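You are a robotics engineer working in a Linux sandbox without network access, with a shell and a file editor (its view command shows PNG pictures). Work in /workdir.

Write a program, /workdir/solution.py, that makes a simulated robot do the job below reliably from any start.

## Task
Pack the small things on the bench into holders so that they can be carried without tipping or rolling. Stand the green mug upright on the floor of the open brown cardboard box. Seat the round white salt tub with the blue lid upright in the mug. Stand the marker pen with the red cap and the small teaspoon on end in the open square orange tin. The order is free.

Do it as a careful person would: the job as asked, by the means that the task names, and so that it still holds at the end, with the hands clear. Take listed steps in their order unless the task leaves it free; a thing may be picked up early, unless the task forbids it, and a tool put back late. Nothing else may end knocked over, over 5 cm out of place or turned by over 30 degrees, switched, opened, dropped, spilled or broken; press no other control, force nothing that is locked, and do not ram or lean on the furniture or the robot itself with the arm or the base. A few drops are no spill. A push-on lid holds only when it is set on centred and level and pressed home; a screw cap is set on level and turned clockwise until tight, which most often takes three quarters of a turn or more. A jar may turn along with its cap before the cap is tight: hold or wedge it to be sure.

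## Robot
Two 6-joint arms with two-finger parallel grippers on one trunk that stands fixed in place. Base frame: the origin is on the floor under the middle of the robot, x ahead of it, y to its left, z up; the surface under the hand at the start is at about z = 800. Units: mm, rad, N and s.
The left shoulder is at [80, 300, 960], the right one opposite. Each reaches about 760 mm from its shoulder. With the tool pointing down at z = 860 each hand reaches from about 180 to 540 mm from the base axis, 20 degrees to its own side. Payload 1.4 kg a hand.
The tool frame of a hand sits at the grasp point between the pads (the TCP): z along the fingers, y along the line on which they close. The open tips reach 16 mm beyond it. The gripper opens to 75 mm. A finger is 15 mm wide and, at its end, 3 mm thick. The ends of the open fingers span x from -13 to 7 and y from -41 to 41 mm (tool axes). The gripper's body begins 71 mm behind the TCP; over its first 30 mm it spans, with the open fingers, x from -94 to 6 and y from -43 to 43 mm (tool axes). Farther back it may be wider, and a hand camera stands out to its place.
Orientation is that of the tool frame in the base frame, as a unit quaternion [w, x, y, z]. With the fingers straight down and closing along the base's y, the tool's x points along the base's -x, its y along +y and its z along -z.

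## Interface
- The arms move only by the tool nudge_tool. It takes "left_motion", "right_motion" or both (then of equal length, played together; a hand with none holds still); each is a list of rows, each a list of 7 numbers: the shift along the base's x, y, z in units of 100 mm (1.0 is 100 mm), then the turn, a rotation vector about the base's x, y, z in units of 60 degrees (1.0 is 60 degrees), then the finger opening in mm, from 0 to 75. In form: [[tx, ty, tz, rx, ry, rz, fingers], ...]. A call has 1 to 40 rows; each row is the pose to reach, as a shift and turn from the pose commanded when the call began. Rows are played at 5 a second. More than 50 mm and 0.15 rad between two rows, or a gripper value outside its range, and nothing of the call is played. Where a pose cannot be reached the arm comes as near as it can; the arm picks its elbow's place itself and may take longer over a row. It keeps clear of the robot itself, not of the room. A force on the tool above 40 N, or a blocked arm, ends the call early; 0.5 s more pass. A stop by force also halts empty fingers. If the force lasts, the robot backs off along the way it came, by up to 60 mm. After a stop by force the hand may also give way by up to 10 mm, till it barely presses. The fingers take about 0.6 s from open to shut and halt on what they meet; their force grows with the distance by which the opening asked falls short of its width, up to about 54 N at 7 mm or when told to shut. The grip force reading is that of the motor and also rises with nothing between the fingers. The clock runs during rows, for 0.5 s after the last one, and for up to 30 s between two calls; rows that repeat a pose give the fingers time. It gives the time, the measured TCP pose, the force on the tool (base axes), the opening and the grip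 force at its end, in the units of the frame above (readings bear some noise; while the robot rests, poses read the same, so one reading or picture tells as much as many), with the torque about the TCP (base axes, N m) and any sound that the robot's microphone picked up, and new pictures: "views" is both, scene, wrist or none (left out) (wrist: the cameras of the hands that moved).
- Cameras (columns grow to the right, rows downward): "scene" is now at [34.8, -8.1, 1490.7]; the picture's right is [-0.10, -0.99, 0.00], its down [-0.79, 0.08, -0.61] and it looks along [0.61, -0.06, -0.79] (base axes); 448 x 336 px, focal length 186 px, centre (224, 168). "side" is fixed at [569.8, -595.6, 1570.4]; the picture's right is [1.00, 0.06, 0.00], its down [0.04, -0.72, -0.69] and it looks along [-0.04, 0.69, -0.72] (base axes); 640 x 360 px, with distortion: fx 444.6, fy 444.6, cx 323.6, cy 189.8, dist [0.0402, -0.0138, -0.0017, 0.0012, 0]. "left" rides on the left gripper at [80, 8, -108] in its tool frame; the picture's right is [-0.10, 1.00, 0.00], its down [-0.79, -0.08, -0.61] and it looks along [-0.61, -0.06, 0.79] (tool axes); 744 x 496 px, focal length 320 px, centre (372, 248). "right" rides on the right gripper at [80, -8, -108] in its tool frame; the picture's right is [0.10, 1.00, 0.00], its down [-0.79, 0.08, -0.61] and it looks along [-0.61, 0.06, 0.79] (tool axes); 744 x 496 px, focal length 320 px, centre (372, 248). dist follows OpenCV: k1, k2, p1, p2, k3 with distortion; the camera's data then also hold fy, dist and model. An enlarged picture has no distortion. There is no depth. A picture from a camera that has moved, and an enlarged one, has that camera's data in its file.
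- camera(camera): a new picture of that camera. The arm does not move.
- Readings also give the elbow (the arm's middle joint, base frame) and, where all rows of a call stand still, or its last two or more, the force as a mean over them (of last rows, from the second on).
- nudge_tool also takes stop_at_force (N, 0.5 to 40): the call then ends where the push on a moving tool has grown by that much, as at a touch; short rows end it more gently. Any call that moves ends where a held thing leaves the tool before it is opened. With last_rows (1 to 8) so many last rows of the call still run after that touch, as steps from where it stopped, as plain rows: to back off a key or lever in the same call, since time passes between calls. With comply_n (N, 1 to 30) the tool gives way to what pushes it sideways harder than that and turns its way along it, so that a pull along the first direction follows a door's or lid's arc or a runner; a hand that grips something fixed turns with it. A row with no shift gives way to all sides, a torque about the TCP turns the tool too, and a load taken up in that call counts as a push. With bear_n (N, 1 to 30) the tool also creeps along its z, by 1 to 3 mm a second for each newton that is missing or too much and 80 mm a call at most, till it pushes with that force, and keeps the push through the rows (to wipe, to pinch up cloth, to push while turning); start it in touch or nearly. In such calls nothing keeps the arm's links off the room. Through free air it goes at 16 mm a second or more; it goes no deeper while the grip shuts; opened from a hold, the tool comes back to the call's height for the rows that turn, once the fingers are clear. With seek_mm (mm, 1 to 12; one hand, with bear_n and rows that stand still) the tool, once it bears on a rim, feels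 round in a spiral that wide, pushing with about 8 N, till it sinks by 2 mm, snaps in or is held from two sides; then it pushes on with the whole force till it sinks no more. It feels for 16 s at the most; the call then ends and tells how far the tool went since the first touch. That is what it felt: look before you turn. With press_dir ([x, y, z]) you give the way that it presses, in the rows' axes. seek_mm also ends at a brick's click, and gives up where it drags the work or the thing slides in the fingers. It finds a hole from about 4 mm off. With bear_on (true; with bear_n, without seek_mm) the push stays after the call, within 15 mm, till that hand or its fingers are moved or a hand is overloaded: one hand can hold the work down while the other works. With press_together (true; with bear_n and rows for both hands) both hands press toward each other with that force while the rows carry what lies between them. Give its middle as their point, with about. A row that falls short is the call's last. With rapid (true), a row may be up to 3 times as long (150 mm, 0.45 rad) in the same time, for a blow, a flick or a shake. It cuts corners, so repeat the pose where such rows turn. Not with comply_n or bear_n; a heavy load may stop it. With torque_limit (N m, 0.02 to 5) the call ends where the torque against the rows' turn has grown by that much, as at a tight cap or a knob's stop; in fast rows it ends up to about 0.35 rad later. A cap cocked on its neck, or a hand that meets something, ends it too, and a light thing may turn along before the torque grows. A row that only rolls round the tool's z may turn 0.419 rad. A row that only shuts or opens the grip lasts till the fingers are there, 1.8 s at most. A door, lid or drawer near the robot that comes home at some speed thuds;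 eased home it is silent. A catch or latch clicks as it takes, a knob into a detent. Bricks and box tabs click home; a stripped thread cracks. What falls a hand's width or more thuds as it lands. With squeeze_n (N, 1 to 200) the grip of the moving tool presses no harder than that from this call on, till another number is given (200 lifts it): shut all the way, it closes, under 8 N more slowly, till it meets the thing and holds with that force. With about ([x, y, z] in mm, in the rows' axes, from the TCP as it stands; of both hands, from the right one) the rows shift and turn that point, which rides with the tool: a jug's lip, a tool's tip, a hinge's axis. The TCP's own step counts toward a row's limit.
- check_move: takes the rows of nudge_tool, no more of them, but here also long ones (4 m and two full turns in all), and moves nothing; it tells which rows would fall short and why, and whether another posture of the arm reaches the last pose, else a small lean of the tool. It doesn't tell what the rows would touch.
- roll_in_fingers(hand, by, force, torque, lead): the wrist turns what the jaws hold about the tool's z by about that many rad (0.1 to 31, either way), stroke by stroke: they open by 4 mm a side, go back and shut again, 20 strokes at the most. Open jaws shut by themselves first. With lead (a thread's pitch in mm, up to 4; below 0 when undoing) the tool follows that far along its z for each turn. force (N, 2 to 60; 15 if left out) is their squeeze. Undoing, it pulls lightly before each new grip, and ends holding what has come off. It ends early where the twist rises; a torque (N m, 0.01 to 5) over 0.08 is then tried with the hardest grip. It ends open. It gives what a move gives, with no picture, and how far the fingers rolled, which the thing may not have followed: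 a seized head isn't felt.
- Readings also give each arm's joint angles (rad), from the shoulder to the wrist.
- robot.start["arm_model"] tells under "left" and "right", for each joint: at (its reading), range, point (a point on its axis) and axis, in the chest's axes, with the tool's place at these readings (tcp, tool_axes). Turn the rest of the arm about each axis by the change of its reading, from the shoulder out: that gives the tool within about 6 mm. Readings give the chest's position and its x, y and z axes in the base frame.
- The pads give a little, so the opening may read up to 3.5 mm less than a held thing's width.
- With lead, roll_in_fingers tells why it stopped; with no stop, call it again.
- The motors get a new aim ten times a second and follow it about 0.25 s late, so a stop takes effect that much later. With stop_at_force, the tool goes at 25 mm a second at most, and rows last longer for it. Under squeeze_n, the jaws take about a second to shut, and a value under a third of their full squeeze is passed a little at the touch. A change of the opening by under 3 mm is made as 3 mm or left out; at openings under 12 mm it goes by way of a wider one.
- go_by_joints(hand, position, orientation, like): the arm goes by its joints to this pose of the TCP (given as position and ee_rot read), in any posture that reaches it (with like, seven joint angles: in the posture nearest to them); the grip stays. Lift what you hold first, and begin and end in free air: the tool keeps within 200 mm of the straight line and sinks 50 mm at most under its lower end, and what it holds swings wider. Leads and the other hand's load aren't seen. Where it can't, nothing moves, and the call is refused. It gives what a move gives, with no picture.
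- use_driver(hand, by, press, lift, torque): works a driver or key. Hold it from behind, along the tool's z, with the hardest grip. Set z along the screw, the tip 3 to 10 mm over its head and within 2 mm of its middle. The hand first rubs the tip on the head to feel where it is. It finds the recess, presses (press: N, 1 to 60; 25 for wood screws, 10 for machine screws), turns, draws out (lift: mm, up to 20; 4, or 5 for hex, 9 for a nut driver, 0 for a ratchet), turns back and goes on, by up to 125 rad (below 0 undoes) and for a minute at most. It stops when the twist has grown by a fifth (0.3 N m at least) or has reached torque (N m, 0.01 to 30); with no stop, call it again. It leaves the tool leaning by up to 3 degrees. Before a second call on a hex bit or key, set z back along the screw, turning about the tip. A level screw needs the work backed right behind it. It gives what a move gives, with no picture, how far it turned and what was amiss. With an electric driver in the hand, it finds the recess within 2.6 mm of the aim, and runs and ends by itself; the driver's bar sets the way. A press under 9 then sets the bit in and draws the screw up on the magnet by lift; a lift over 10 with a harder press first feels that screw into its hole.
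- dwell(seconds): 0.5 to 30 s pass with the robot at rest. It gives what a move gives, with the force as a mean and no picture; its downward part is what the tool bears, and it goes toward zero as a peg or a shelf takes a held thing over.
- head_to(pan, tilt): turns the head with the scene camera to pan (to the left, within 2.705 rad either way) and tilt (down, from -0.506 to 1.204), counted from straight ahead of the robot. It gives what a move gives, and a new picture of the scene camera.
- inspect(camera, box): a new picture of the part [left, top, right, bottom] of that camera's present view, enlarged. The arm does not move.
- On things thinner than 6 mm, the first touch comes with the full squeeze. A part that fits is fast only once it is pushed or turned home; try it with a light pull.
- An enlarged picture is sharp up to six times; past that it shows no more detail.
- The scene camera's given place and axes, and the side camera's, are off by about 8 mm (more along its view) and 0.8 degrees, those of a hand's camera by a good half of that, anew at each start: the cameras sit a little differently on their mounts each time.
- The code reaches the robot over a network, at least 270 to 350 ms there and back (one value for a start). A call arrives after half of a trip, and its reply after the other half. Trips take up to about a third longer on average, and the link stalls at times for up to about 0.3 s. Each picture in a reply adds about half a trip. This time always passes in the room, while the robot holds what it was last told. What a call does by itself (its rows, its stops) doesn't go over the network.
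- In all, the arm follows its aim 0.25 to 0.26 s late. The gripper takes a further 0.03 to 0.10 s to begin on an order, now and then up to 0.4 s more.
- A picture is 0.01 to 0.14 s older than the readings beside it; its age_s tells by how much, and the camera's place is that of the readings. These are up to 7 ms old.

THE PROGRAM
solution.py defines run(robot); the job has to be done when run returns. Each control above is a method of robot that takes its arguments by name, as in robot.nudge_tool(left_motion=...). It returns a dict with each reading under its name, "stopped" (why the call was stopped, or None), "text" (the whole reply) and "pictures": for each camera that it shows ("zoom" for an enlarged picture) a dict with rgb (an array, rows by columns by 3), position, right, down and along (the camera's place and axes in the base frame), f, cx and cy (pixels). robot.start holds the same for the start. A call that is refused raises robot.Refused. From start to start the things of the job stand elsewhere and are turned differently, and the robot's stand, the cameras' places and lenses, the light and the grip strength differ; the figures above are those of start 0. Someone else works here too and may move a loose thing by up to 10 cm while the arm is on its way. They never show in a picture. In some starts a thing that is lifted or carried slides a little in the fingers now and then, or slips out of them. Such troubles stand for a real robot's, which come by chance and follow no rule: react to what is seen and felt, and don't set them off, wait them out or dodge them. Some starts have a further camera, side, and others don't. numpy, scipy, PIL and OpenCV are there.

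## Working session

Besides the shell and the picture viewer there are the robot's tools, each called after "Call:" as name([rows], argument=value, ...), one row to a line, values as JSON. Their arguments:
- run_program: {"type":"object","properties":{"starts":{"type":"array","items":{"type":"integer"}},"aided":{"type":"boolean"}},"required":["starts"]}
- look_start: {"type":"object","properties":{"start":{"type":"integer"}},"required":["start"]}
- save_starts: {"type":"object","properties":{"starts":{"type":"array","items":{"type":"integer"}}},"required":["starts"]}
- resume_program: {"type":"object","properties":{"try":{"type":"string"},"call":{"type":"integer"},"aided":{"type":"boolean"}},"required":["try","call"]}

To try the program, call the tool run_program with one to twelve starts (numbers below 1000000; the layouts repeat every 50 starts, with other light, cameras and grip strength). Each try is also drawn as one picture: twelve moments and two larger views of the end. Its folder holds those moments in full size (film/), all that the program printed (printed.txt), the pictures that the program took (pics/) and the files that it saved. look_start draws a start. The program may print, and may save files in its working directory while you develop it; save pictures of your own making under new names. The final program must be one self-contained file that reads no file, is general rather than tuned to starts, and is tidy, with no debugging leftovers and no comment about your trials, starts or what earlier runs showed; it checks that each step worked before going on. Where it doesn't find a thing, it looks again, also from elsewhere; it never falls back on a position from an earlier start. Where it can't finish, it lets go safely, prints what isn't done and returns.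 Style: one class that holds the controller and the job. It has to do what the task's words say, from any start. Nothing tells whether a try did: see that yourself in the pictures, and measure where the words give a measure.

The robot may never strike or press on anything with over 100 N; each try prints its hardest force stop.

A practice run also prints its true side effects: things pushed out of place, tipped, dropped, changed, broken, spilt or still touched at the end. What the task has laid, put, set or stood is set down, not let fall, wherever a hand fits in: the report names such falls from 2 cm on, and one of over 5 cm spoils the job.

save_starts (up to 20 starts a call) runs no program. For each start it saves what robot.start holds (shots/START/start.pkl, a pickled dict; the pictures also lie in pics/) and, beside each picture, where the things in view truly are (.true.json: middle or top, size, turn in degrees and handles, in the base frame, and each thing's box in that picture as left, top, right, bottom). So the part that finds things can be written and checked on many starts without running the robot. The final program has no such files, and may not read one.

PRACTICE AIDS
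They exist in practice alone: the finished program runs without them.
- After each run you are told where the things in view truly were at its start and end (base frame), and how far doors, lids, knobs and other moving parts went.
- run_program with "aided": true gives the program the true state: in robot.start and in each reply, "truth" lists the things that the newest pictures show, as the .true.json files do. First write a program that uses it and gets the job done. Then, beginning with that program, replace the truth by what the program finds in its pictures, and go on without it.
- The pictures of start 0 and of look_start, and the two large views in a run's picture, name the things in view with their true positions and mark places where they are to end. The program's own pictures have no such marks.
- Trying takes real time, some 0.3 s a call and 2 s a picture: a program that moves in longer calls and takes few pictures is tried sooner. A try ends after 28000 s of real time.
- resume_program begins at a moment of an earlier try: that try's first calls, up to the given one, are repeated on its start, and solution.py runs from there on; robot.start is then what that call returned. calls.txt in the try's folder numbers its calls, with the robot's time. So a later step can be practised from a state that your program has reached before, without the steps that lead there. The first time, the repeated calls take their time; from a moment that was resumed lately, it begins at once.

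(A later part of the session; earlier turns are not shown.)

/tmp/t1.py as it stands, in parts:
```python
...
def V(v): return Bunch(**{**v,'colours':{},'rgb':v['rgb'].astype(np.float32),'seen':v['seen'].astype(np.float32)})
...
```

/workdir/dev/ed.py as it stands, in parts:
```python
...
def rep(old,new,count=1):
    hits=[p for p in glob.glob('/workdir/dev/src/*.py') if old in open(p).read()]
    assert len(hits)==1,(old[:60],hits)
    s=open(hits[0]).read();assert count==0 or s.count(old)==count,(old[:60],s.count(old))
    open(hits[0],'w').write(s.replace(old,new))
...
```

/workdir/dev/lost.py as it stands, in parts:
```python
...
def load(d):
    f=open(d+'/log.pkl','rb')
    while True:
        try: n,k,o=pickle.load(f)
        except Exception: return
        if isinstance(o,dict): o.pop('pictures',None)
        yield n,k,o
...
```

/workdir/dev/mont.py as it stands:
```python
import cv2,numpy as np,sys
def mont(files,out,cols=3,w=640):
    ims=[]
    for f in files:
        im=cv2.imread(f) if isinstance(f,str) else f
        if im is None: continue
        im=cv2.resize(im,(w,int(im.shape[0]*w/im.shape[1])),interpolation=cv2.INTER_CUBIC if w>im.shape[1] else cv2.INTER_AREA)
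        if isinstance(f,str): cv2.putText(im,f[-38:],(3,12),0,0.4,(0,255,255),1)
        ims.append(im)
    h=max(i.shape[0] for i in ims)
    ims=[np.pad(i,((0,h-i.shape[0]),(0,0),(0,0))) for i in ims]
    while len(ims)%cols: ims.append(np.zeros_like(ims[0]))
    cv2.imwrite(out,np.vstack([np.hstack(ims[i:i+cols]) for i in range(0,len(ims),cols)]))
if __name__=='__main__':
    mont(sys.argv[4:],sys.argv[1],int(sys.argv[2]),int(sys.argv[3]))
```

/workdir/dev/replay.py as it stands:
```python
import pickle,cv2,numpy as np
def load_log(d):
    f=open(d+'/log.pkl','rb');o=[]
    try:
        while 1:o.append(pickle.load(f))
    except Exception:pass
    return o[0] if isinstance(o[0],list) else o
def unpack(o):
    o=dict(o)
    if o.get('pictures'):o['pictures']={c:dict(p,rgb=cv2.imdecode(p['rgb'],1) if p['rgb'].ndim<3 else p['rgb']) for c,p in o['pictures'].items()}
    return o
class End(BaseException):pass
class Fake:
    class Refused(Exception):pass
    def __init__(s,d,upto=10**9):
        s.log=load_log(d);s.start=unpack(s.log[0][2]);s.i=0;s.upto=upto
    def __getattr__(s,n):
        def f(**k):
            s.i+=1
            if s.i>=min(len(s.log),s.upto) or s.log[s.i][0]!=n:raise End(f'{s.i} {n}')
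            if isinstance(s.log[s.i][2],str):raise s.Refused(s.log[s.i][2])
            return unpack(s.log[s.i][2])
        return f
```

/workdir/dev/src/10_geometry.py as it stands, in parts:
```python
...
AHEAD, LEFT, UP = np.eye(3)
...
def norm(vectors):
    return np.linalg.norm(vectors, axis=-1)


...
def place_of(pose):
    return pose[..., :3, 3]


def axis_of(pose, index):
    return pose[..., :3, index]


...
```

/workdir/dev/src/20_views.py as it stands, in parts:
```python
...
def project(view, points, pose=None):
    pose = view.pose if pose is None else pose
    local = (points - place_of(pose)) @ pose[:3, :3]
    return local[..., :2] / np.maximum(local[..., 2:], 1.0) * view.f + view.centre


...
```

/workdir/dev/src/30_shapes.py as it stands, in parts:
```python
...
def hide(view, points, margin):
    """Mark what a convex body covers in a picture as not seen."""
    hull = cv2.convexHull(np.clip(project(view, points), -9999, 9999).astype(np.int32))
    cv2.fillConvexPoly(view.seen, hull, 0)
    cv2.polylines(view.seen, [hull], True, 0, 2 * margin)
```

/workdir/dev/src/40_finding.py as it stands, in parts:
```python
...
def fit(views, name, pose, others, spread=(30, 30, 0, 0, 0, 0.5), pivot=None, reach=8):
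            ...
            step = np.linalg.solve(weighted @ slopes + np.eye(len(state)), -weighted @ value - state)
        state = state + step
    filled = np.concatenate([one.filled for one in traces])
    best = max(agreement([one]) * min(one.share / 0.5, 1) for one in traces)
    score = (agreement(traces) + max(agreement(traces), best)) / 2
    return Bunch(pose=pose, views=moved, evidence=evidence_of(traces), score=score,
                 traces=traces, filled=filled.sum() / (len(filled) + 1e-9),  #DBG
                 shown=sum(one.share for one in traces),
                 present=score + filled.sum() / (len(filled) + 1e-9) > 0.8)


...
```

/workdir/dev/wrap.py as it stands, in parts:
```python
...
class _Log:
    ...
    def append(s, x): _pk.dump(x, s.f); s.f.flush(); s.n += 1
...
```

```bash
cd /workdir/dev && cat src/60_base.py src/70_plan.py; cat build.sh wrap.py resume_spoon.py ed.py
```

```text
# ----------------------------------------------------------------------------------- the job

WORK_AREA = grid([215, 900], [-580, 520], [BENCH, BENCH + 90])
FOCAL_LENGTHS = {"scene": (1050, 1050), "left": (560, 1300), "right": (560, 1300)}
OTHER = {"left": "right", "right": "left"}
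LOOK_BACK = 65.0
MOST_TRIES = 12
MOST = np.repeat([8.0, 0.05], 3)


class Packer:
    """Controls the robot and does the packing.  A step that goes wrong raises RuntimeError."""

    def __init__(self, robot):
        self.robot, self.state = robot, robot.start
        pictures = robot.start["pictures"]
        self.cameras = {name: make_view(name, pictures[name]) for name in FOCAL_LENGTHS}
        self.hands = {hand: Bunch(opening=WIDE_OPEN, load=0.0, held=None, origin=None, grip=None,
                                  mount=inverse(self.reading(hand)) @ self.cameras[hand].pose,
                                  mount_error=np.zeros(3), sightings=[], model=None, misses=[]) for hand in SIDE}
        self.overview = self.bench_map = None
        self.poses = {}
        self.random = np.random.default_rng(0)

    # ---- readings

    def call(self, control, **arguments):
        reply = getattr(self.robot, control)(**arguments)
        if "left_position" in reply:
            self.state = reply
        return reply

    def reading(self, hand):
        w, x, y, z = self.state[hand + "_ee_rot"]
        return frame(self.state[hand + "_position"], Rotation.from_quat([x, y, z, w]).as_matrix())

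    def error(self, hand, readings):
        """The learnt step from tool poses as read to where they truly are."""
        model = self.hands[hand].model
        if model is None:
            return np.zeros(readings.shape[:-2] + (6,))
        terms, angles = error_terms(hand, readings, self.hands[hand].load)
        return terms @ model.faults + likeness(angles, model.angles) @ model.rest

    def as_true(self, hand, readings):
        return nudged(readings, self.error(hand, readings))

    def as_read(self, hand, poses, rounds=4):
        readings = poses
        for _ in range(rounds):
            readings = nudged(poses, -self.error(hand, readings))
        return readings

    def tool(self, hand):
        return self.as_true(hand, self.reading(hand))

    def others(self, name):
        return {other: pose for other, pose in self.poses.items() if other != name}

    # ---- moves

    def nudge(self, hand, steps, **options):
        rows = np.asarray(steps) / np.repeat([100, np.pi / 3], 3)
        rows = [row + [float(self.hands[hand].opening)] for row in rows.tolist()]
        stopped = self.call("nudge_tool", **{hand + "_motion": rows}, **options)["stopped"]
        if stopped:
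            raise RuntimeError(f"the {hand} arm was stopped ({stopped})")

    def set_fingers(self, hand, opening, **options):
        self.hands[hand].opening = opening
        self.nudge(hand, np.zeros((5, 6)), **options)

    def loosen(self, hand):
        self.set_fingers(hand, min(self.state[hand + "_width"] + 20, WIDE_OPEN))

    def brace(self, hand, readings):
        state = self.hands[hand]
        if not state.held:
            return np.zeros(6)
        centre = apply(inverse(state.grip), bulk_of(state.held).mean(0, keepdims=True))
        return bracing(hand, readings, state.load, centre)

    def unlock_elbow(self, hand):
        """An elbow that has gone past straight folds back only by way of a stretch and a nod."""
        arm = solve_arm(hand, self.reading(hand))
        out, nod = unit(arm.points[3] - arm.points[1]), 0.14 * arm.axes[3]
        swept = np.cross(nod, place_of(self.reading(hand)) - arm.points[3])
        self.nudge(hand, [np.append(8 * out, 0 * nod)])
        self.nudge(hand, [np.append(swept - 3 * out, nod)])

    def follow(self, hand, path, pace):
        """Run along a dense path of true poses at about pace mm a row, easing in and out."""
        path = within_reach(hand, self.as_read(hand, path))
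        path = nudged(path, self.brace(hand, path))
        steps = step_to(path[1:], path[:-1])
        rows = np.maximum(norm(steps[:, :3]), 300 * norm(steps[:, 3:])) / pace
        rows = np.append(0, np.cumsum(rows + 1e-6))
        count = int(np.ceil(rows[-1])) + 2
        speeds = np.minimum(np.minimum(np.arange(count), np.arange(count)[::-1]) + 1, 3)
        at = np.interp(np.cumsum(speeds) / speeds.sum() * rows[-1], rows, np.arange(len(rows)))
        index = np.minimum(at.astype(int), len(steps) - 1)
        poses = np.concatenate([path[:1], nudged(path[index], steps[index] * (at - index)[:, None])])
        for first in range(0, count, 22):
            self.nudge(hand, step_to(poses[first + 1:first + 23], poses[first]))
            if self.state[hand + "_joint angles"][3] < FOREARM_BEND - 0.05:
                self.unlock_elbow(hand)
                raise RuntimeError(f"the {hand} arm was overstretched")

    def shortfall(self, hand, goal):
        return step_to(within_reach(hand, self.as_read(hand, goal)), self.reading(hand))

    def settle(self, hand, goal, tolerance=1.5):
        """Make up for what the soft joints leave undone, unless something holds the hand back."""
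        lost = np.zeros(6)
        for _ in range(5):
            step, before = self.shortfall(hand, goal), self.reading(hand)
            size = max(norm(step[:3]), 80 * norm(step[3:]))
            if size < tolerance:
                break
            step *= min(0.85, 10 / size)
            self.nudge(hand, [step])
            lost += step - step_to(self.reading(hand), before)
            if norm(lost[:3]) > 26:
                self.nudge(hand, along(lost, np.linspace(-0.2, -1, 5)))
                raise RuntimeError(f"the {hand} hand is held back")

    def slide(self, hand, goal, pace=14):
        self.follow(hand, line(self.tool(hand), goal), pace)

    def travel(self, hand, goal):
        """Go to a pose by evenly turning joints, with the arm raised as far as the way needs."""
        state = self.hands[hand]
        ends = solve_arm(hand, np.array([self.reading(hand), self.as_read(hand, goal)])).angles
        routes = []
        for raised in grid(*[[0, 0.08, 0.18, 0.3, 0.5]] * 2):
            stops = np.insert(ends, 1, ends - along(np.eye(6)[1], raised), axis=0)
            angles = np.concatenate([np.linspace(*stops[i:i + 2], n) for i, n in enumerate((8, 50, 8))])
            path = self.as_true(hand, pose_of_joints(hand, angles))
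            room = clearance(hand, path, state.opening, self.poses)
            if state.held:
                load = apply(path @ inverse(state.grip), bulk_of(state.held))
                gaps = np.minimum(distance_to_things(self.poses, load), load[..., 2] - BENCH)
                room = np.minimum(room, gaps.min(1))
            moved = norm(np.diff(angles, axis=0))
            squeeze = max(min(room[0], room[-1], 15) - 7 - room.min(), 0)
            if squeeze < 12:
                routes.append((moved @ (1 + (np.maximum(35 - room[1:], 0) / 8) ** 2) + 10 * squeeze, path))
        if not routes:
            raise RuntimeError(f"the {hand} arm has no clear way")
        self.follow(hand, min(routes, key=lambda route: route[0])[1], 26 if state.held else 38)

    def park(self, hand):
        """Wait at the side, with the hand camera looking over the bench."""
        side = SIDE[hand]
        goal = tool_pose([295, 370 * side, 1060], -42 * DEG * side, 55 * DEG)
        if norm(place_of(goal - self.tool(hand))) > 30:
            self.travel(hand, goal)

    # ---- pictures

    def place(self, view):
        """Give a picture its true pose, and mask the robot in it."""
        view.wood = self.cameras[view.camera].wood
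        tools = dict(view.tools)
        if view.camera in SIDE:
            state = self.hands[view.camera]
            tools[view.camera] = self.as_true(view.camera, view.reading)
            view.pose = tools[view.camera] @ shifted(state.mount, state.mount_error)
        else:
            view.pose = self.cameras["scene"].pose
        for hand, tool in tools.items():
            for body in (PALM, *fingers_at(self.state[hand + "_width"])):
                hide(view, apply(tool, body), 5)
            if hand != view.camera:
                for ends, radius in zip(limbs_of(hand, tool), LIMB_RADII):
                    hide(view, np.concatenate(ends[:, None] + BALL * (radius + 6)), 3)
        return view

    def snap(self, camera, **zoom):
        reply = self.call("inspect" if zoom else "camera", camera=camera, **zoom)
        view = make_view(camera, reply["pictures"]["zoom" if zoom else camera])
        view.tools = {hand: self.tool(hand) for hand in SIDE}
        if camera in SIDE:
            view.reading = view.pose @ inverse(self.hands[camera].mount)
        return view

    def close_view(self, camera, points):
        """An enlarged picture, stitched from as many tiles as it takes to show the points."""
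        wide = self.cameras[camera]
        if camera in SIDE:
            wide.pose = self.tool(camera) @ self.hands[camera].mount
        whole = np.array(wide.seen.shape[::-1])
        pixels = np.clip(project(wide, points), 0, whole - 1)
        filling = 0.7 * wide.f * np.min(whole / (np.ptp(pixels, axis=0) + 1))
        scale = min(np.clip(filling, *FOCAL_LENGTHS[camera]) / wide.f, 6.0)
        tile = whole / scale
        counts = 1 + np.maximum(np.ceil((np.ptp(pixels, axis=0) / tile - 0.9) / 0.96), 0)
        size = tile * (1 + 0.96 * (counts - 1))
        corner = (pixels.min(0) + pixels.max(0) - size) / 2
        centre, canvas = (wide.centre - corner) * scale, tuple((size * scale).astype(int))
        total = np.zeros((*canvas[::-1], 4), np.float32)
        for index in grid(np.arange(counts[0]), np.arange(counts[1])):
            low = np.clip(corner + 0.5 + 0.96 * tile * index, 0, whole - tile)
            view = self.snap(camera, box=np.append(low, low + tile).tolist())
            ratio = wide.f * scale / view.f
            warp = np.column_stack([np.eye(2) * ratio, centre - ratio * view.centre])
            total += cv2.warpAffine(np.dstack([view.rgb, view.seen]), warp, canvas)
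        view.rgb = total[..., :3] / np.maximum(total[..., 3:], 1e-3)
        view.seen, view.f, view.centre = np.float32(total[..., 3] > 0.5), wide.f * scale, centre
        view.doubt = 3.0 if camera in SIDE else 0.7
        return self.place(view)

    # ---- calibration

    def anchor(self, view, reach=16):
        """Fix a hand picture's pose by the wood grain and learn from it, where that works."""
        match = register(view, self.bench_map, reach)
        if match is None:
            return False
        state = self.hands[view.camera]
        pixels, points = (part[::len(part) // 100 + 1] for part in match)
        terms, angles = error_terms(view.camera, view.reading, state.load)
        state.sightings.append(Bunch(
            f=view.f, centre=view.centre, reading=view.reading, pixels=pixels, terms=terms,
            lines=apply(inverse(self.overview.pose), points), angles=angles,
            mount=shifted(state.mount, state.mount_error), error=self.error(view.camera, view.reading)))
        self.adjust([view.camera], np.zeros(6))
        self.place(view)
        return True

    def adjust(self, hands, head_spread):
        """Find the poses of the hands and the head camera that best explain all grain matches."""
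        def covariance(group):
            terms = np.concatenate([one.terms for one in group])
            angles = np.array([one.angles for one in group])
            shared = likeness(angles, angles) + 0.06 * np.eye(len(angles))
            return terms @ terms.T + np.kron(shared, np.diag(UNEXPLAINED))

        def misfit(one, step):
            points = meet_level(nudged(self.overview.pose, head_step + step[:6]), one.lines)
            eye = nudged(one.reading, one.error + step[6:]) @ one.mount
            return (project(one, points, eye) - one.pixels).ravel() / 0.6

        groups = [self.hands[hand].sightings for hand in hands]
        sightings, head_step = sum(groups, []), np.zeros(6)
        priors = [np.linalg.inv(covariance(group)) for group in groups]
        prior = block_diag(np.diag((head_spread + 1e-6) ** -2), *priors)
        for _ in range(4):
            normal = prior.copy()
            pull = -prior @ np.concatenate([head_step] + [one.error for one in sightings])
            for number, one in enumerate(sightings, 1):
                value, slopes = slopes_of(partial(misfit, one), np.tile(np.repeat([1e-2, 1e-5], 3), 2))
                index = np.r_[:6, 6 * number:6 * number + 6]
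                normal[np.ix_(index, index)] += slopes.T @ slopes
                pull[index] -= slopes.T @ value
            steps = np.linalg.solve(normal, pull).reshape(-1, 6)
            head_step = head_step + steps[0]
            for one, step in zip(sightings, steps[1:]):
                one.error = one.error + step
        self.cameras["scene"].pose = self.overview.pose = nudged(self.overview.pose, head_step)
        for hand, group, weight in zip(hands, groups, priors):
            weights = weight @ np.concatenate([one.error for one in group])
            self.hands[hand].model = Bunch(
                faults=np.concatenate([one.terms for one in group]).T @ weights,
                angles=np.array([one.angles for one in group]),
                rest=weights.reshape(-1, 6) * UNEXPLAINED)

    def find_mount_error(self, hand, views):
        """How far the camera sits from its nominal place, judged by where the fingertips show."""
        mount, view = self.hands[hand].mount, views[0]
        grey = np.percentile([one.rgb.mean(-1) for one in views], 75, axis=0).astype(np.float32)
        tips = [find_fingertip(grey, guess) for guess in project(view, FINGERTIPS, mount)]
        lines = unit(sight_lines(view, tips) @ mount[:3, :3].T)
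        across = np.eye(3) - lines[:, :, None] * lines[:, None, :]
        eye = np.linalg.solve(across.sum(0), np.einsum("nij,nj->i", across, FINGERTIPS))
        return eye - place_of(mount)

    def calibrate_hand(self, hand):
        side, state, views = SIDE[hand], self.hands[hand], []
        for x, y, z, yaw, lean in ((400, 240, 180, -10, 5), (420, 170, 185, 30, 25),
                                   (630, 150, 215, -10, 55), (530, 70, 185, -25, 34),
                                   (340, 0, 185, -95, 15), (300, 300, 215, -45, 22)):
            self.travel(hand, tool_pose([x, side * y, BENCH + z], side * yaw * DEG, lean * DEG))
            views.append(self.snap(hand))
        self.park(hand)
        state.mount_error = self.find_mount_error(hand, views)
        self.cameras[hand].wood = wood_shade(views)
        for _ in range(2):
            views = [view for view in views
                     if not self.anchor(self.place(view), 40 if state.model else 75)]
        print(hand, 'mount', state.mount_error, 'unmatched', [place_of(v.reading) for v in views])  #DBG
        if len(state.sightings) < 2:
            raise RuntimeError(f"the {hand} camera does not recognise the bench")
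        print('park anchor',  #DBG
        self.anchor(self.close_view(hand, grid([400, 620], [0, 200 * side], [BENCH])), 40)
        )  #DBG

    def calibrate(self):
        """Map the bench with the head camera and learn the errors of the cameras and arms."""
        self.poses = {}
        for hand, state in self.hands.items():
            state.sightings, state.model = [], None
            self.slide(hand, shifted(self.tool(hand), 95 * UP), 30)
            self.park(hand)
        head = make_view("scene", self.call("head_to", pan=0.0, tilt=0.95)["pictures"]["scene"])
        head.wood, self.cameras["scene"] = wood_shade([head]), head
        self.overview = self.close_view("scene", WORK_AREA)
        self.locate(("box", "tub", "mug"), [self.overview])
        heights = [fit([self.overview], name, pose, self.others(name), spread=(30, 30, 30, 0, 0, 0.5),
                       reach=12).pose[2, 3] - pose[2, 3] for name, pose in self.poses.items()]
        print('heights', np.array(heights))  #DBG
        if heights:
            head.pose = self.overview.pose = shifted(head.pose, -np.median(heights) * UP)
        self.poses, self.bench_map = {}, grain(self.overview, map_points())[0]
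        for hand in SIDE:
            self.calibrate_hand(hand)
        self.adjust(list(SIDE), np.array([7, 7, 2 if heights else 9] + [0.6 * DEG] * 3))
        self.bench_map = grain(self.overview, map_points())[0]
        self.locate(THINGS, [self.overview])

    # ---- planning

    def handling_costs(self, hand, name, poses, grasps, opening=None, least_slack=3):
        """How awkward each grasp is for taking or leaving a thing at each pose; inf if it can't."""
        obstacles = self.others(name)
        rise = rise_from(name, poses[0], obstacles) * UP
        costs = np.full((len(poses), len(grasps)), np.inf)
        pairs = self.random.permutation(costs.size)[:60000]
        for shift, most in ((0 * rise, None), (rise, 4000)):
            tools = poses[pairs // len(grasps)] @ grasps[pairs % len(grasps)]
            pairs = pairs[solve_arm(hand, shifted(tools, shift)).slack > -22][:most]
            if not len(pairs):
                return costs
        poses, grasps = poses[pairs // len(grasps)], grasps[pairs % len(grasps)]
        tools = poses @ grasps
        stages = np.array([tools, approach(name, poses, grasps, LOOK_BACK), shifted(tools, rise)])
        arm = solve_arm(hand, self.as_read(hand, stages, rounds=1))
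        slack = arm.slack.min(0)
        room = clearance(hand, stages[:2], opening or JOBS[name].opening, obstacles).min(0)
        cost = ((np.maximum(30 - slack, 0) / 8) ** 2 + (np.maximum(18 - room, 0) / 6) ** 2
                + arm.angles[0, :, 4:] ** 2 @ [2, 0.4] + 30 * tools[:, 2, 1] ** 4)
        for miss in self.hands[hand].misses:
            cost += 6 * np.exp(-norm(step_to(tools, miss) / np.repeat([30, 0.3], 3)) ** 2)
        costs.flat[pairs] = np.where((slack > least_slack) & (room > 1), cost, np.inf)
        return costs

    def seats(self, name):
        """The poses in which a thing counts as packed, and a cost for crowding its neighbours."""
        base = self.poses[JOBS[name].holder]
        seats = frame(place_of(base)) @ turn(UP, bearing(axis_of(base, 0))) @ JOBS[name].seats
        way_down = apply(seats, bulk_of(name)) + along(UP, [[[0]], [[35]], [[70]]])
        room = distance_to_things(self.others(name), way_down).min(axis=(0, 2))
        return seats, (np.maximum(12 - room, 0) / 5) ** 2

    def free_spots(self, name):
        """Poses on bare bench within easy reach, where a thing can be left for a better grasp."""
        wood = colour_at(self.overview, "wood card", project(self.overview, map_points()[::5, ::5]))
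        patches = cv2.connectedComponents(np.uint8(wood > 0.5), connectivity=4)[1]
        top = np.float32(patches == np.bincount(patches[patches > 0]).argmax())
        spots = grid(np.arange(300, 620, 35), np.arange(-385, 386, 35), [BENCH])
        around = spots[:, None] + drum((30, 0), (60, 0), (85, 0))
        bare = sample(top, (around - MAP_CORNER)[..., [1, 0]] / 5).mean(1)
        room = distance_to_things(self.others(name), spots + 10 * UP)
        costs = 50 * (1 - bare) + (np.maximum(110 - room, 0) / 12) ** 2
        free = (costs < 8) & (room > 83) & (norm(spots[:, :2]) < 600)
        poses = frame(spots[free])[:, None] @ turn(UP, np.arange(0, 360, 15) * DEG)
        return poses.reshape(-1, 4, 4), np.repeat(costs[free], poses.shape[1])

    def taking_costs(self, hand, name):
        """How awkward each grasp is for taking a thing, and how far that must be turned first."""
        pose, (grasps, grasp_costs) = self.poses[name], JOBS[name].grasps
        skews, costs = [0.0], [self.handling_costs(hand, name, pose[None], grasps)]
        for skew in np.array([-50, -25, 25, 50]) * DEG if name in SLENDER else ():
            room = distance_to_things(self.others(name), apply(pose @ turn(UP, skew), bulk_of(name)))
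            possible = (abs(grasps[:, 0, 3]) < 35) & (room.min() > 15)
            skews.append(skew)
            costs.append(np.where(possible, 10 + 4 * abs(skew), np.inf)
                         + self.handling_costs(hand, name, pose[None], skewed(grasps, skew), WIDE_OPEN))
        costs = grasp_costs + np.concatenate(costs)
        return costs.min(0), np.take(skews, costs.argmin(0))

    def best_move(self, name, goals, goal_costs):
        """The cheapest hand and grasp to bring a thing to one of the goals."""
        grasps, moves = JOBS[name].grasps[0], []
        for hand in SIDE:
            take, skews = self.taking_costs(hand, name)
            order = np.argsort(take)[:max(np.isfinite(take).sum(), 1)]
            leave = self.handling_costs(hand, name, goals, grasps[order]) + goal_costs[:, None]
            total = take[order] + leave.min(0)
            best = order[total.argmin()]
            moves.append(Bunch(hand=hand, grasp=grasps[best], skew=skews[best], cost=total.min(),
                               spots=None))
        return min(moves, key=lambda move: move.cost)

    def plan(self, name):
        """A move straight into the holder, or else to a spot from which that is easy."""
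        seats, seat_costs = self.seats(name)
        direct = self.best_move(name, seats, seat_costs)
        spots, spot_costs = self.free_spots(name)
        if direct.cost < 12 or not len(spots):
            return direct
        grasps, grasp_costs = JOBS[name].grasps
        onward = 40 + norm(place_of(spots) - [400, 0, BENCH]) / 30
        for hand in SIDE:
            leave = self.handling_costs(hand, name, seats, grasps) + seat_costs[:, None]
            finish = grasp_costs + leave.min(0)
            order = np.argsort(finish)[:40]
            take = self.handling_costs(hand, name, spots, grasps[order])
            onward = np.minimum(onward, np.min(take + finish[order], axis=1))
        relay = self.best_move(name, spots, spot_costs + onward + 5)
        relay.spots = spots, spot_costs + onward
        return direct if direct.cost <= relay.cost else relay

    def plan_tow(self):
        """The hand, grasp and pull that bring the mug nearer."""
        pose, (grasps, grasp_costs), options = self.poses["mug"], towing_grasps(), []
        for hand in SIDE:
            swerve, length = grid(np.r_[-45:46:15] * DEG, [45, 65, 85, 105]).T
            pulls = length[:, None] * heading(bearing(arm_base(hand) - place_of(pose)) + swerve)
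            ends = shifted(pose, pulls)
            room = distance_to_things(self.others("mug"), apply(ends, bulk_of("mug"))).min(1)
            costs = (grasp_costs + self.handling_costs(hand, "mug", pose[None], grasps, least_slack=-6)
                     + self.handling_costs(hand, "mug", ends, grasps)
                     + (np.maximum(25 - room, 0) - length * np.cos(swerve) / 10)[:, None])
            end, grasp = np.unravel_index(costs.argmin(), costs.shape)
            options.append((costs.min(), hand, grasps[grasp], pulls[end]))
        cost, *choice = min(options, key=lambda option: option[0])
        if cost == np.inf:
            raise RuntimeError("no hand can get at the mug")
        return choice

#!/bin/sh
cd /workdir/dev; cat src/*.py $1 wrap.py > ../solution.py


# DEV WRAPPER
import pickle as _pk, sys as _sys, time as _time, traceback as _tb
_run = globals().get("run")
class _Log:
    def __init__(s): s.n = 0; s.f = open('log.pkl', 'wb')
    def append(s, x): _pk.dump(x, s.f); s.f.flush(); s.n += 1
    def __len__(s): return s.n
class _Proxy:
    def __init__(s, robot):
        s._r = robot; s.start = robot.start; s.Refused = robot.Refused; s.log = _Log(); s.log.append(('start', {}, s._pack(robot.start)))
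    def _pack(s, o):
        o = dict(o)
        if o.get('pictures'):
            o['pictures'] = {c: dict(p, rgb=cv2.imencode('.png', np.asarray(p['rgb'], np.uint8))[1]) for c, p in o['pictures'].items()}
        return o
    def __getattr__(s, n):
        def f(**k):
            try: o = getattr(s._r, n)(**k)
            except s.Refused as e:
                s.log.append((n, k, str(e))); raise
            s.log.append((n, k, s._pack(o)))
            if o.get('stopped') or 'out of reach' in o['text']: print('!!', len(s.log) - 1, o.get('stopped'), [l[:160] for l in o['text'].split('\n') if 'out of reach' in l])
            return o
        return f
def run(robot):
    np.set_printoptions(precision=1, suppress=True, linewidth=200)
    p = _Proxy(robot); so = _sys.stdout; _sys.stdout = out = open('out.txt', 'w', buffering=1); t = _time.process_time()
    try: _run(p)
    except Exception: _tb.print_exc(file=out); print('CRASH', _tb.format_exc()[-90:], file=so)
    finally:
        print('cpu', _time.process_time() - t, 'MB', __import__('resource').getrusage(0).ru_maxrss // 1024); _sys.stdout = so; out.close()
def _angles(p):
    c=axis_of(p,1);return '%.0f/%.0f/%.0f'%(wrap(bearing(c)-np.pi/2)/DEG,np.arctan2(-p[2,0],-p[2,2])/DEG,np.arcsin(c[2])/DEG)
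def _dump(self, views, tag, poses=None):
    for v in views:
        im = np.ascontiguousarray(v.rgb.astype(np.uint8)[..., ::-1]); im[v.seen < 0.5] //= 2
        for n, p in (poses or self.poses).items():
            for _, pts, _ in outline(v, n, p):
                for q in project(v, pts):
                    if abs(q).max() < 5000: cv2.circle(im, (int(round(q[0])), int(round(q[1]))), 1 if tag == 'survey' else 0, (0, 255, 255), -1)
        cv2.imwrite(f'v{len(self.robot.log):04d}_{tag}_{v.camera}.jpg', im)
Packer.dump = _dump


_init = Packer.__init__
def _init2(self, robot):
    robot.start = dict(robot.dwell(seconds=0.5), pictures={c: robot.camera(camera=c)['pictures'][c] for c in FOCAL_LENGTHS})
    _init(self, robot)
Packer.__init__ = _init2
_done = Packer.done
Packer.done = lambda self, name: name == 'pen' or _done(self, name)
import glob
def rep(old,new,count=1):
    hits=[p for p in glob.glob('/workdir/dev/src/*.py') if old in open(p).read()]
    assert len(hits)==1,(old[:60],hits)
    s=open(hits[0]).read();assert count==0 or s.count(old)==count,(old[:60],s.count(old))
    open(hits[0],'w').write(s.replace(old,new))
def between(a,b,new):
    hits=[p for p in glob.glob('/workdir/dev/src/*.py') if a in open(p).read()]
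    assert len(hits)==1,(a,hits)
    s=open(hits[0]).read();i=s.index(a);j=s.index(b,i+1) if b else len(s)
    open(hits[0],'w').write(s[:i]+new+s[j:])
```

```bash
cd /workdir/dev && python3 - <<'E'
from ed import *
rep('''    hull = cv2.convexHull(np.clip(project(view, points), -9999, 9999).astype(np.int32))
    cv2.fillConvexPoly(view.seen, hull, 0)
    cv2.polylines(view.seen, [hull], True, 0, 2 * margin)
''','''    if np.max((points - place_of(view.pose)) @ axis_of(view.pose, 2)) > 5:
        hull = cv2.convexHull(np.clip(project(view, points), -9999, 9999).astype(np.int32))
        cv2.fillConvexPoly(view.seen, hull, 0)
        cv2.polylines(view.seen, [hull], True, 0, 2 * margin)
''')
rep('''present=score + filled.sum() / (len(filled) + 1e-9) > 0.8)''','''present=score + filled.sum() / (len(filled) + 1e-9) > (0.5 if name == "spoon" else 0.8))''')
E
./build.sh resume_spoon.py; cat show.sh sum.py; ls /workdir
```

```text
#!/bin/sh
cat /workdir/runs/$1/out.txt | grep -v '^ *[~F]' | sed 's/array//g; s/np.float[0-9]*//g; s/[()]//g; s/  */ /g; s/\[ /[/g; s/None \[.*/FAR/' | cut -c1-170
import sys,glob,re
for d in sorted(glob.glob(f'/workdir/runs/{sys.argv[1]}_*'),key=lambda x:int(x.split('start')[1])):
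    o=[];far=0
    try: lines=open(d+'/out.txt').read().split('\n')
    except Exception: print(d,'no out');continue
    for l in lines:
        l=l.strip()
        if l.startswith('!!') and ' None [' in l: far+=1;continue
        if l.startswith('Trouble') and 'was stopped' in l: continue
        if l.startswith(('MOVE','TOW')): l=re.sub(r'\[.*?\]','',l).replace('MOVE ','').replace('left','L').replace('right','R').replace('call ','@');l=re.sub(' +',' ',l).replace('/-0 ',' ').replace('/0 @',' @')
        elif l.startswith(('!!','Trouble','Trying','Giving','Not done','All is','cpu')) or 'Error' in l: l=re.sub(r'\.\d{3,}','',l.replace('the commanded pose is now the measured one',''))[:90]
        else: continue
        if far: o.append(f'FAR{far}');far=0
        o.append(l)
    s=' | '.join(o)
    print(d.split('start')[1]+':',s if len(s)<1300 else s[:900]+' ..... '+s[-300:])
dev
pics
runs
shots
solution.py
start0
```

Call:
resume_program(try="031_start104", call=303)

```text
start 104: the program ran to its end; ended at 668 s after 189 calls; force stops 0; side effects: none; picture: runs/036_start104/film.png
truly, at the start (base frame, mm): mug middle [727.0, -73.0, 847.0], turned 27.0 degrees; bag box top [629.0, 219.0, 804.0], turned 5.0 degrees; salt tub middle [445.0, 186.0, 861.0], turned -144.0 degrees; marker pen middle [337.0, 76.0, 809.0], turned -115.0 degrees; black tea tin middle [443.0, 17.0, 856.0], turned 42.0 degrees; teaspoon middle [510.0, -238.0, 807.0], turned -95.0 degrees; box for folded bags middle [629.0, 219.0, 845.0], turned 5.0 degrees; rubber stamp middle [630.0, -540.0, 839.0], turned -90.0 degrees; left packing bench drawer middle [623.0, 138.0, 672.0], slid to 0.0 (shut 0.0, open 620.0); flour scoop middle [760.0, -395.0, 821.0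], turned 0.0 degrees; lid middle [780.0, -230.0, 809.0], turned -90.0 degrees; right packing bench drawer middle [623.0, -578.0, 672.0], slid to 0.0 (shut 0.0, open 620.0); ink pad middle [640.0, -670.0, 808.0], turned -90.0 degrees
truly, at the end (base frame, mm): mug middle [625.0, 249.0, 851.0], turned 49.0 degrees; bag box top [629.0, 219.0, 804.0], turned 5.0 degrees; salt tub middle [617.0, 235.0, 872.0], turned -140.0 degrees; marker pen middle [443.0, -2.0, 870.0], turned -101.0 degrees; black tea tin middle [442.0, 17.0, 856.0], turned 43.0 degrees; teaspoon middle [440.0, 17.0, 863.0], turned 6.0 degrees; box for folded bags middle [629.0, 219.0, 845.0], turned 5.0 degrees; rubber stamp middle [630.0, -540.0, 839.0], turned -90.0 degrees
truly, parts that move: left packing bench drawer slides from 0 (shut) to 620 (open) mm: 0 at the start, 0 to 0 on the way, 0 at the end; right packing bench drawer slides from 0 (shut) to 620 (open) mm: 0 at the start, 0 to 0 on the way, 0 at the end
```

```bash
cd /workdir/dev && python3 sum.py 036; ./show.sh 036_start104 | head -70
```

```text
104: FAR2 | spoon R 27.4 relay 91/42 @70 | turn -25.0 | spoon R 8.8 -112/-21 @106 | All is packed. | cpu 60 MB 383
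!! 5 FAR
!! 6 FAR
 locate box [[629.9, 212.2, 800. ], 6, 0.99, 1.0, [617., 206., 800.], 93, 0.39, 1.0]
 locate tub [[628.4, 232.5, 800. ], -10, 0.53, 0.82, [242.5, 551.2, 800. ], 4, 0.24, 0.9]
 locate tub [[248.9, -73.7, 829. ], -91, 0.54, 1.0, [628.4, 232.5, 800. ], -10, 0.53, 0.82]
 locate mug [[614.1, 229.1, 804. ], -139, 0.75, 0.62, [614.2, 229.2, 804. ], 49, 0.7, 0.77]
heights [-9.4 -4.7]
left mount [-1.5 2.3 -0.5] unmatched []
park anchor True
right mount [4.3 0.5 0.2] unmatched []
park anchor True
 locate box [[632.8, 216.5, 800. ], 5, 1.0, 1.0, [635.3, 217.7, 800. ], 89, 0.38, 1.0]
 locate tub [[632.3, 237.5, 800. ], -1, 0.52, 0.83, [240.3, 556. , 800. ], 0, 0.24, 0.91]
 locate tub [[250.1, -75.1, 829. ], -91, 0.54, 1.0, [632.3, 237.5, 800. ], -1, 0.52, 0.83]
 locate tin [[446.1, 14.2, 800. ], 42, 0.9, 1.0, [445.7, 13.6, 800. ], 48, 0.84, 1.0]
 locate mug [[617.4, 233.7, 804. ], -152, 0.75, 0.65, [617.5, 233.6, 804. ], -163, 0.74, 0.65]
 locate pen [[274.9, 140.4, 800. ], -96, 0.37, 1.0, [278.6, 196.2, 800. ], -105, 0.36, 1.0]
 locate pen [[456.9, 15.3, 873.6], 0, 0.67, 0.65, [443.8, 5.6, 873.6], -4, 0.67, 0.65]
 locate spoon [[609.3, -202.6, 800. ], -90, 0.87, 1.0, [283., -605., 800.], 94, 0.68, 1.0]
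 locate box [[633.3, 216.2, 800. ], 5, 0.9, 2.71]
 locate tub [[632.1, 237.6, 800. ], -7, 0.52, 1.44, [229.6, -144.5, 800. ], 6, 0.21, 2.64]
 locate tub [[620.8, 232.8, 811. ], -105, 0.81, 1.51, [620.8, 232.8, 811. ], -35, 0.81, 1.51]
 locate tin [[446.2, 14.2, 800. ], 42, 0.78, 2.84]
 locate mug [[617.4, 233.6, 804. ], 50, 0.94, 1.36]
 locate pen [[443.3, 5.9, 872.9], 4, 0.81, 1.19]
 locate spoon [[609.4, -202. , 800. ], -89, 0.68, 2.96]
MOVE spoon right 27.4 relay [-15. 0. 16.6] 91/42/0 call 70
MOVE turn -25.0
 take look [0.3 2.7 -0.5 0. 0. -1.9] 0.62 0.45 0.89
 take look [0.9 2.1 -0.4 0. 0. -0. ] 0.41 0.39 1.0
 take look [1.9 1.1 -0.2 0. 0. -0.1] 0.28 0.3 1.0
 take look [0. 2.5 0.2 0. 0. 0.3] 0.28 0.23 0.99
 grip 6.5 54.1 [-4.8, 0.1, 1.6] [1. -1.9 -0.6]
 unloaded [611.7 -176.7 816.2]
 locate box [[633.3, 216.2, 800. ], 5, 0.94, 2.57]
 locate tub [[620.7, 232.7, 811. ], -106, 0.83, 1.53]
 locate tin [[446.2, 14.2, 800. ], 42, 0.78, 2.84]
 locate mug [[617.3, 233.7, 804. ], 50, 0.96, 1.37]
 locate pen [[443.8, 5.9, 872.5], 0, 0.83, 1.18]
 locate spoon [[600.3, -200.9, 800. ], -112, 0.66, 3.0]
MOVE spoon right 8.8 [55.3 0. 16.7] -112/-21/0 call 106
 take look [0.3 3.2 0.1 0. 0. -1.3] 0.94 0.93 0.87
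 take look [-0.2 -0.1 0. 0. 0. -0.2] 0.94 0.89 0.85
 take look [-0. 0.3 -0. 0. 0. 0.6] 0.94 0.89 0.81
 take look [-0.3 -0.5 0. 0. 0. -0.1] 0.95 0.91 0.81
 grip 27.0 34.7 [-2.7, -0.3, 1.7] [-1.3 0.2 -0.3]
 in hand [0.2 -0.4 0. -0.4 -0.5 0.4] 0.93 0.93 [0.64] 27.0
 put cost 7.425808369824984
 holder [-2.6 -0.3 0. 0. 0. -10. ] 0.65 [0.12, 0.78] [[-0., -0.], [-0.4, 0.8]]
 in hand [0.2 0.5 0.4 -0.3 0.2 -0.1] 0.0 1.0 [0.0, 0.36, 0.62] 27.0
 lower [-1. -0.8 -140.1 0.2 -0.4 -0.5] 11.0 9.6 [3.7, 6.5, 3.5]
 lower [-0.2 -0.3 -123.8 0.4 -0.4 -0.4] 11.0 16.3 [1.8, 4.2, 1.5]
 lower [-1. -0. -116.3 -0.1 0.3 0.4] 11.0 7.5 [1.5, 4.8, 3.2]
 lower [-0.2 0.6 -105.9 -0. 0.2 0.4] 11.0 10.4 [2.3, 4.0, 2.0]
 lower [-0.8 0.7 -96.7 -0.1 0.2 0.1] 11.0 9.1 [1.3, 1.6, 1.3]
 lower [-0. 0.4 -89.1 -0.3 0.3 0. ] 11.0 7.6 [0.9, 2.0, 1.6]
 lower [1.4 0.5 -79.8 -0.3 0.3 -0.2] 11.0 9.3 [-1.0, -1.1, 0.5]
 lower [0.2 -0.3 -70.8 -0.3 0.2 0.1] 11.0 9.0 [0.0, 0.4, 2.6]
 lower [-0.2 -0. -58.6 -0.1 -0. -0.1] 11.0 12.2 [-1.0, 0.1, 1.2]
 lower [0.4 -0.6 -47.5 -0.1 -0.1 -0.3] 11.0 11.1 [-0.2, 1.0, 1.1]
 lower [1.1 -1.3 -35.6 -0.1 -0.1 -0.3] 11.0 11.9 [-1.8, -4.5, 1.3]
 lower [-0.1 -1.8 -24.1 0.3 -0.4 0.1] 11.0 11.6 [-0.3, 0.3, 2.3]
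 lower [-0.5 -1.7 -13.6 -0.3 0.2 0.1] 11.0 10.3 [-0.1, 0.3, 2.8]
 lower [-0.4 0.7 -7.1 -0.2 0.2 0.1] 6.8 6.4 [-0.8, 0.3, 2.6]
 lower [-1. 1.2 -3.5 -0.2 0.3 0.1] 5.0 3.5 [-1.3, 0.1, 1.8]
 lower [0.3 1.6 2.7 0.3 -0.1 0.1] 5.0 6.3 [-0.6, -0.7, 1.4]
 lower [-0.5 0.4 5.5 0.1 0.2 0.1] 5.0 2.7 [-0.8, -0.8, 2.4]
 lower [-1.9 -0.8 6. -0.4 0.9 0.3] 5.0 0.4 [-0.4, -0.7, 3.2]
 lower [-3.4 -1.1 6.2 -0.7 1.2 0.5] 5.0 0.2 [-1.4, -2.0, 2.8]
 unloaded [417.1 17.7 926.1]
```

```bash
cd /workdir/runs/036_start104 && ls *.jpg | head -30; ./../../dev/show.sh 036_start104 | tail -22; python3 -c "
import cv2,glob
f=sorted(glob.glob('*survey_scene.jpg'))[0]
im=cv2.imread(f);print(im.shape);cv2.imwrite('/tmp/m.jpg',cv2.resize(im,None,fx=0.6,fy=0.6,interpolation=cv2.INTER_AREA))"
```

```text
v0070_survey_left.jpg
v0070_survey_right.jpg
v0070_survey_scene.jpg
v0072_take_right.jpg
v0077_take_right.jpg
v0082_take_right.jpg
v0091_take_right.jpg
v0109_take_right.jpg
v0115_take_right.jpg
v0119_take_right.jpg
v0125_take_right.jpg
v0132_held_right.jpg
v0142_held_left.jpg
v0142_held_right.jpg
v0142_held_scene.jpg
v0190_survey_left.jpg
v0190_survey_right.jpg
v0190_survey_scene.jpg
 lower [-0.1 -1.8 -24.1 0.3 -0.4 0.1] 11.0 11.6 [-0.3, 0.3, 2.3]
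 lower [-0.5 -1.7 -13.6 -0.3 0.2 0.1] 11.0 10.3 [-0.1, 0.3, 2.8]
 lower [-0.4 0.7 -7.1 -0.2 0.2 0.1] 6.8 6.4 [-0.8, 0.3, 2.6]
 lower [-1. 1.2 -3.5 -0.2 0.3 0.1] 5.0 3.5 [-1.3, 0.1, 1.8]
 lower [0.3 1.6 2.7 0.3 -0.1 0.1] 5.0 6.3 [-0.6, -0.7, 1.4]
 lower [-0.5 0.4 5.5 0.1 0.2 0.1] 5.0 2.7 [-0.8, -0.8, 2.4]
 lower [-1.9 -0.8 6. -0.4 0.9 0.3] 5.0 0.4 [-0.4, -0.7, 3.2]
 lower [-3.4 -1.1 6.2 -0.7 1.2 0.5] 5.0 0.2 [-1.4, -2.0, 2.8]
 unloaded [417.1 17.7 926.1]
 locate box [[633.3, 216.2, 800. ], 5, 0.95, 2.57]
 locate tub [[620.7, 232.8, 811. ], -107, 0.87, 1.53]
 locate tin [[444.8, 14.4, 800. ], 43, 0.75, 2.65]
 locate mug [[617.2, 233.6, 804. ], 50, 0.98, 1.37]
 locate pen [[437.1, -7.9, 870.9], -96, 1.0, 0.66]
 locate spoon [[432.6, 16.3, 870.2], 101, 0.0, 0.97]
 locate spoon [[430.4, 21.6, 870.2], 4, 0.0, 0.91]
 locate spoon [[282.8, -603.2, 800. ], 95, 0.52, 2.0, [285.2, 5.5, 800. ], 91, 0.5, 2.95]
 locate spoon [[282.8, -603.2, 800. ], 95, 0.52, 2.0, [285.2, 5.5, 800. ], 91, 0.5, 2.95]
 locate spoon [[960.4, 95.5, 815. ], 160, 0.25, 2.89, [284.8, 132.4, 815. ], -98, 0.23, 2.24]
 locate spoon [[280.2, 140.1, 800. ], -95, 0.5, 2.21, [285.4, 54.2, 800. ], 92, 0.36, 2.85]
All is packed.
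cpu 60.096425743 MB 383
(981, 2168, 3)
```

View /tmp/m.jpg

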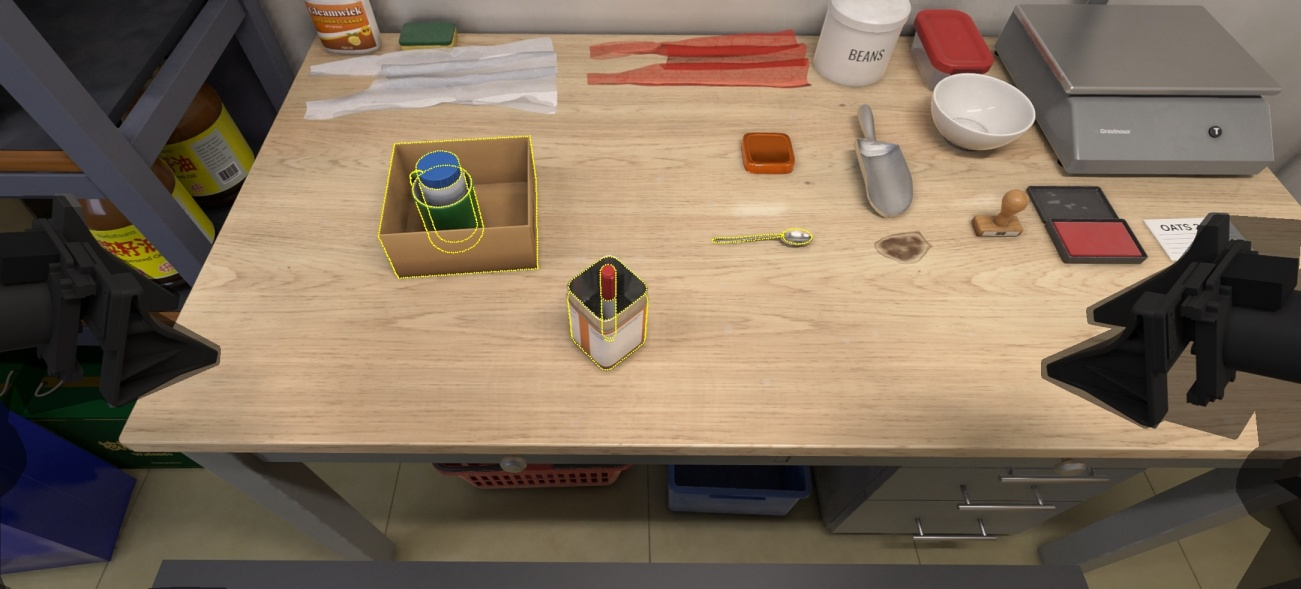

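```bash
cd /workdir/dev && cat capd.py; cat /tmp/t1.py; ls /workdir/runs | tail -40; ls /workdir/runs/031_start100 | tail -12
```

```text
# capture the views of dump calls: capd.py RUN from to
import sys,importlib.util,io,contextlib,os
from replay import *
run,a,b=sys.argv[1],int(sys.argv[2]),int(sys.argv[3]);d='/workdir/runs/'+run
spec=importlib.util.spec_from_file_location('s',d+'/solution.py');S=importlib.util.module_from_spec(spec);spec.loader.exec_module(S)
r=Fake(d,b+1);out=[]
def dump(self,views,tag,poses=None):
    if r.i>=a: out.append((r.i+1,tag,[dict(camera=v.camera,rgb=v.rgb.astype(np.uint8),seen=v.seen.astype(np.uint8),pose=v.pose,f=v.f,centre=v.centre,wood=v.wood,doubt=v.doubt) for v in views],{**self.poses,**(poses or {})}))
S.Packer.dump=dump
with contextlib.redirect_stdout(io.StringIO()):
    try: S.Packer(r).run()
    except End as e: print(e,r.i,file=sys.stderr)
pickle.dump(out,open(f'/tmp/capd_{run}.pkl','wb'));print([(o[0],o[1]) for o in out])
import sys,pickle;sys.path.insert(0,'/workdir');sys.path.insert(0,'/workdir/dev')
from solution import *
from mont import mont
np.set_printoptions(precision=1,suppress=True,linewidth=200)
def V(v): return Bunch(**{**v,'colours':{},'rgb':v['rgb'].astype(np.float32),'seen':v['seen'].astype(np.float32)})
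def draw(v,n,p,size=None):
    P=project(v,np.concatenate([q for _,q,_ in outline(v,n,p)]));c=(P.min(0)+P.max(0))/2;s=size or max(np.ptp(P,axis=0).max()*1.3,60);k=480/s
    im=cv2.warpAffine(np.ascontiguousarray(v.rgb.astype(np.uint8)[...,::-1]),np.array([[k,0,240-k*c[0]],[0,k,240-k*c[1]]]),(480,480),flags=cv2.INTER_CUBIC)
    for q in (P-c)*k+240: cv2.circle(im,tuple(q.round().astype(int).tolist()),1,(0,255,255),-1)
    return im
if __name__=='__main__':
  C={c[0]:c for c in pickle.load(open('/tmp/capd_030_start103.pkl','rb'))}
  views=[V(v) for k in (440,442,449,413,500,538) for v in C[k][2]]
  poses=C[440][3];p=poses.pop('spoon')
  p=frame(place_of(p))@turn(UP,bearing(axis_of(p,0)))@frame(4*UP)@turn(LEFT,2*DEG)@turn(AHEAD,np.pi)
  for i in range(3):
    m=fit(views,'spoon',p,poses,spread=(20,20,10,0.2,0.2,0.2),reach=8);p=m.pose
    loc=inverse(frame(place_of(p)*[1,1,0]+BENCH*UP)@turn(UP,bearing(axis_of(p,0))))@p
    print(place_of(p),bearing(axis_of(p,0))/DEG,np.arcsin(loc[2,0])/DEG,np.arcsin(loc[2,1])/DEG,round(m.score,2),round(m.filled,2),[round(agreement([t]),2) for t in m.traces])
  mont([draw(v,'spoon',p) for v in m.views],'/tmp/m.jpg',4,480)
026_start68
026_start69
026_start76
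027_start59
027_start69
027_start76
028_start59
028_start69
028_start76
029_start25
029_start28
029_start29
029_start30
029_start32
029_start33
029_start34
029_start35
030_start103
030_start105
030_start107
030_start120
030_start131
030_start36
030_start37
030_start38
030_start39
031_start100
031_start101
031_start102
031_start103
031_start104
031_start106
031_start112
031_start113
031_start120
032_start104
033_start103
034_start103
035_start104
036_start104
v0323_held_scene.jpg
v0351_take_right.jpg
v0357_take_right.jpg
v0361_take_right.jpg
v0366_take_right.jpg
v0375_held_right.jpg
v0383_held_left.jpg
v0383_held_right.jpg
v0383_held_scene.jpg
v0431_survey_left.jpg
v0431_survey_right.jpg
v0431_survey_scene.jpg
```

```bash
cd /workdir/dev && cat replay.py mont.py; cat > /tmp/cap.sh <<'E'
for r in "$@"; do
n=$(ls /workdir/runs/$r/v*survey_scene.jpg | tail -1 | sed 's/.*\/v0*//; s/_.*//')
python3 capd.py $r $((n-2)) $((n+1)) 2>&1 | tail -1
done
E
(sh /tmp/cap.sh 031_start100 031_start101 031_start102 031_start103 029_start25 029_start28 > /tmp/c1.txt &  sh /tmp/cap.sh 031_start106 031_start112 031_start113 031_start120 029_start29 029_start30 > /tmp/c2.txt; wait; cat /tmp/c1.txt /tmp/c2.txt)
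```

```text
import pickle,cv2,numpy as np
def load_log(d):
    f=open(d+'/log.pkl','rb');o=[]
    try:
        while 1:o.append(pickle.load(f))
    except Exception:pass
    return o[0] if isinstance(o[0],list) else o
def unpack(o):
    o=dict(o)
    if o.get('pictures'):o['pictures']={c:dict(p,rgb=cv2.imdecode(p['rgb'],1) if p['rgb'].ndim<3 else p['rgb']) for c,p in o['pictures'].items()}
    return o
class End(BaseException):pass
class Fake:
    class Refused(Exception):pass
    def __init__(s,d,upto=10**9):
        s.log=load_log(d);s.start=unpack(s.log[0][2]);s.i=0;s.upto=upto
    def __getattr__(s,n):
        def f(**k):
            s.i+=1
            if s.i>=min(len(s.log),s.upto) or s.log[s.i][0]!=n:raise End(f'{s.i} {n}')
            if isinstance(s.log[s.i][2],str):raise s.Refused(s.log[s.i][2])
            return unpack(s.log[s.i][2])
        return f
import cv2,numpy as np,sys
def mont(files,out,cols=3,w=640):
    ims=[]
    for f in files:
        im=cv2.imread(f) if isinstance(f,str) else f
        if im is None: continue
        im=cv2.resize(im,(w,int(im.shape[0]*w/im.shape[1])),interpolation=cv2.INTER_CUBIC if w>im.shape[1] else cv2.INTER_AREA)
        if isinstance(f,str): cv2.putText(im,f[-38:],(3,12),0,0.4,(0,255,255),1)
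        ims.append(im)
    h=max(i.shape[0] for i in ims)
    ims=[np.pad(i,((0,h-i.shape[0]),(0,0),(0,0))) for i in ims]
    while len(ims)%cols: ims.append(np.zeros_like(ims[0]))
    cv2.imwrite(out,np.vstack([np.hstack(ims[i:i+cols]) for i in range(0,len(ims),cols)]))
if __name__=='__main__':
    mont(sys.argv[4:],sys.argv[1],int(sys.argv[2]),int(sys.argv[3]))
[(431, 'survey')]
[(372, 'survey')]
[(392, 'survey')]
[(423, 'survey')]
[(321, 'survey')]
[(373, 'survey')]
[(314, 'survey')]
[(362, 'survey')]
[(382, 'survey')]
[(541, 'survey')]
[(535, 'survey')]
[(354, 'survey')]
```

```bash
cd /workdir/dev && ./build.sh && cat > /tmp/t5.py <<'E'
from t1 import *
import glob
ims=[]
for f in sorted(glob.glob('/tmp/capd_031*')+glob.glob('/tmp/capd_029*')):
    c=pickle.load(open(f,'rb'))[-1]
    for v in c[2]:
        v=V(v);tin=c[3]['tin']
        ctr=project(v,place_of(tin)[None]+118*UP)[0];s=110*v.f/norm(place_of(tin-v.pose)+118*UP);k=200/s
        ims.append(cv2.warpAffine(np.ascontiguousarray(v.rgb.astype(np.uint8)[...,::-1]),np.array([[k,0,100-k*ctr[0]],[0,k,100-k*ctr[1]]]),(200,200),flags=cv2.INTER_CUBIC))
mont(ims,'/tmp/m.jpg',6,200)
E
cd /tmp && python3 t5.py
```

```text
(no output)
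```

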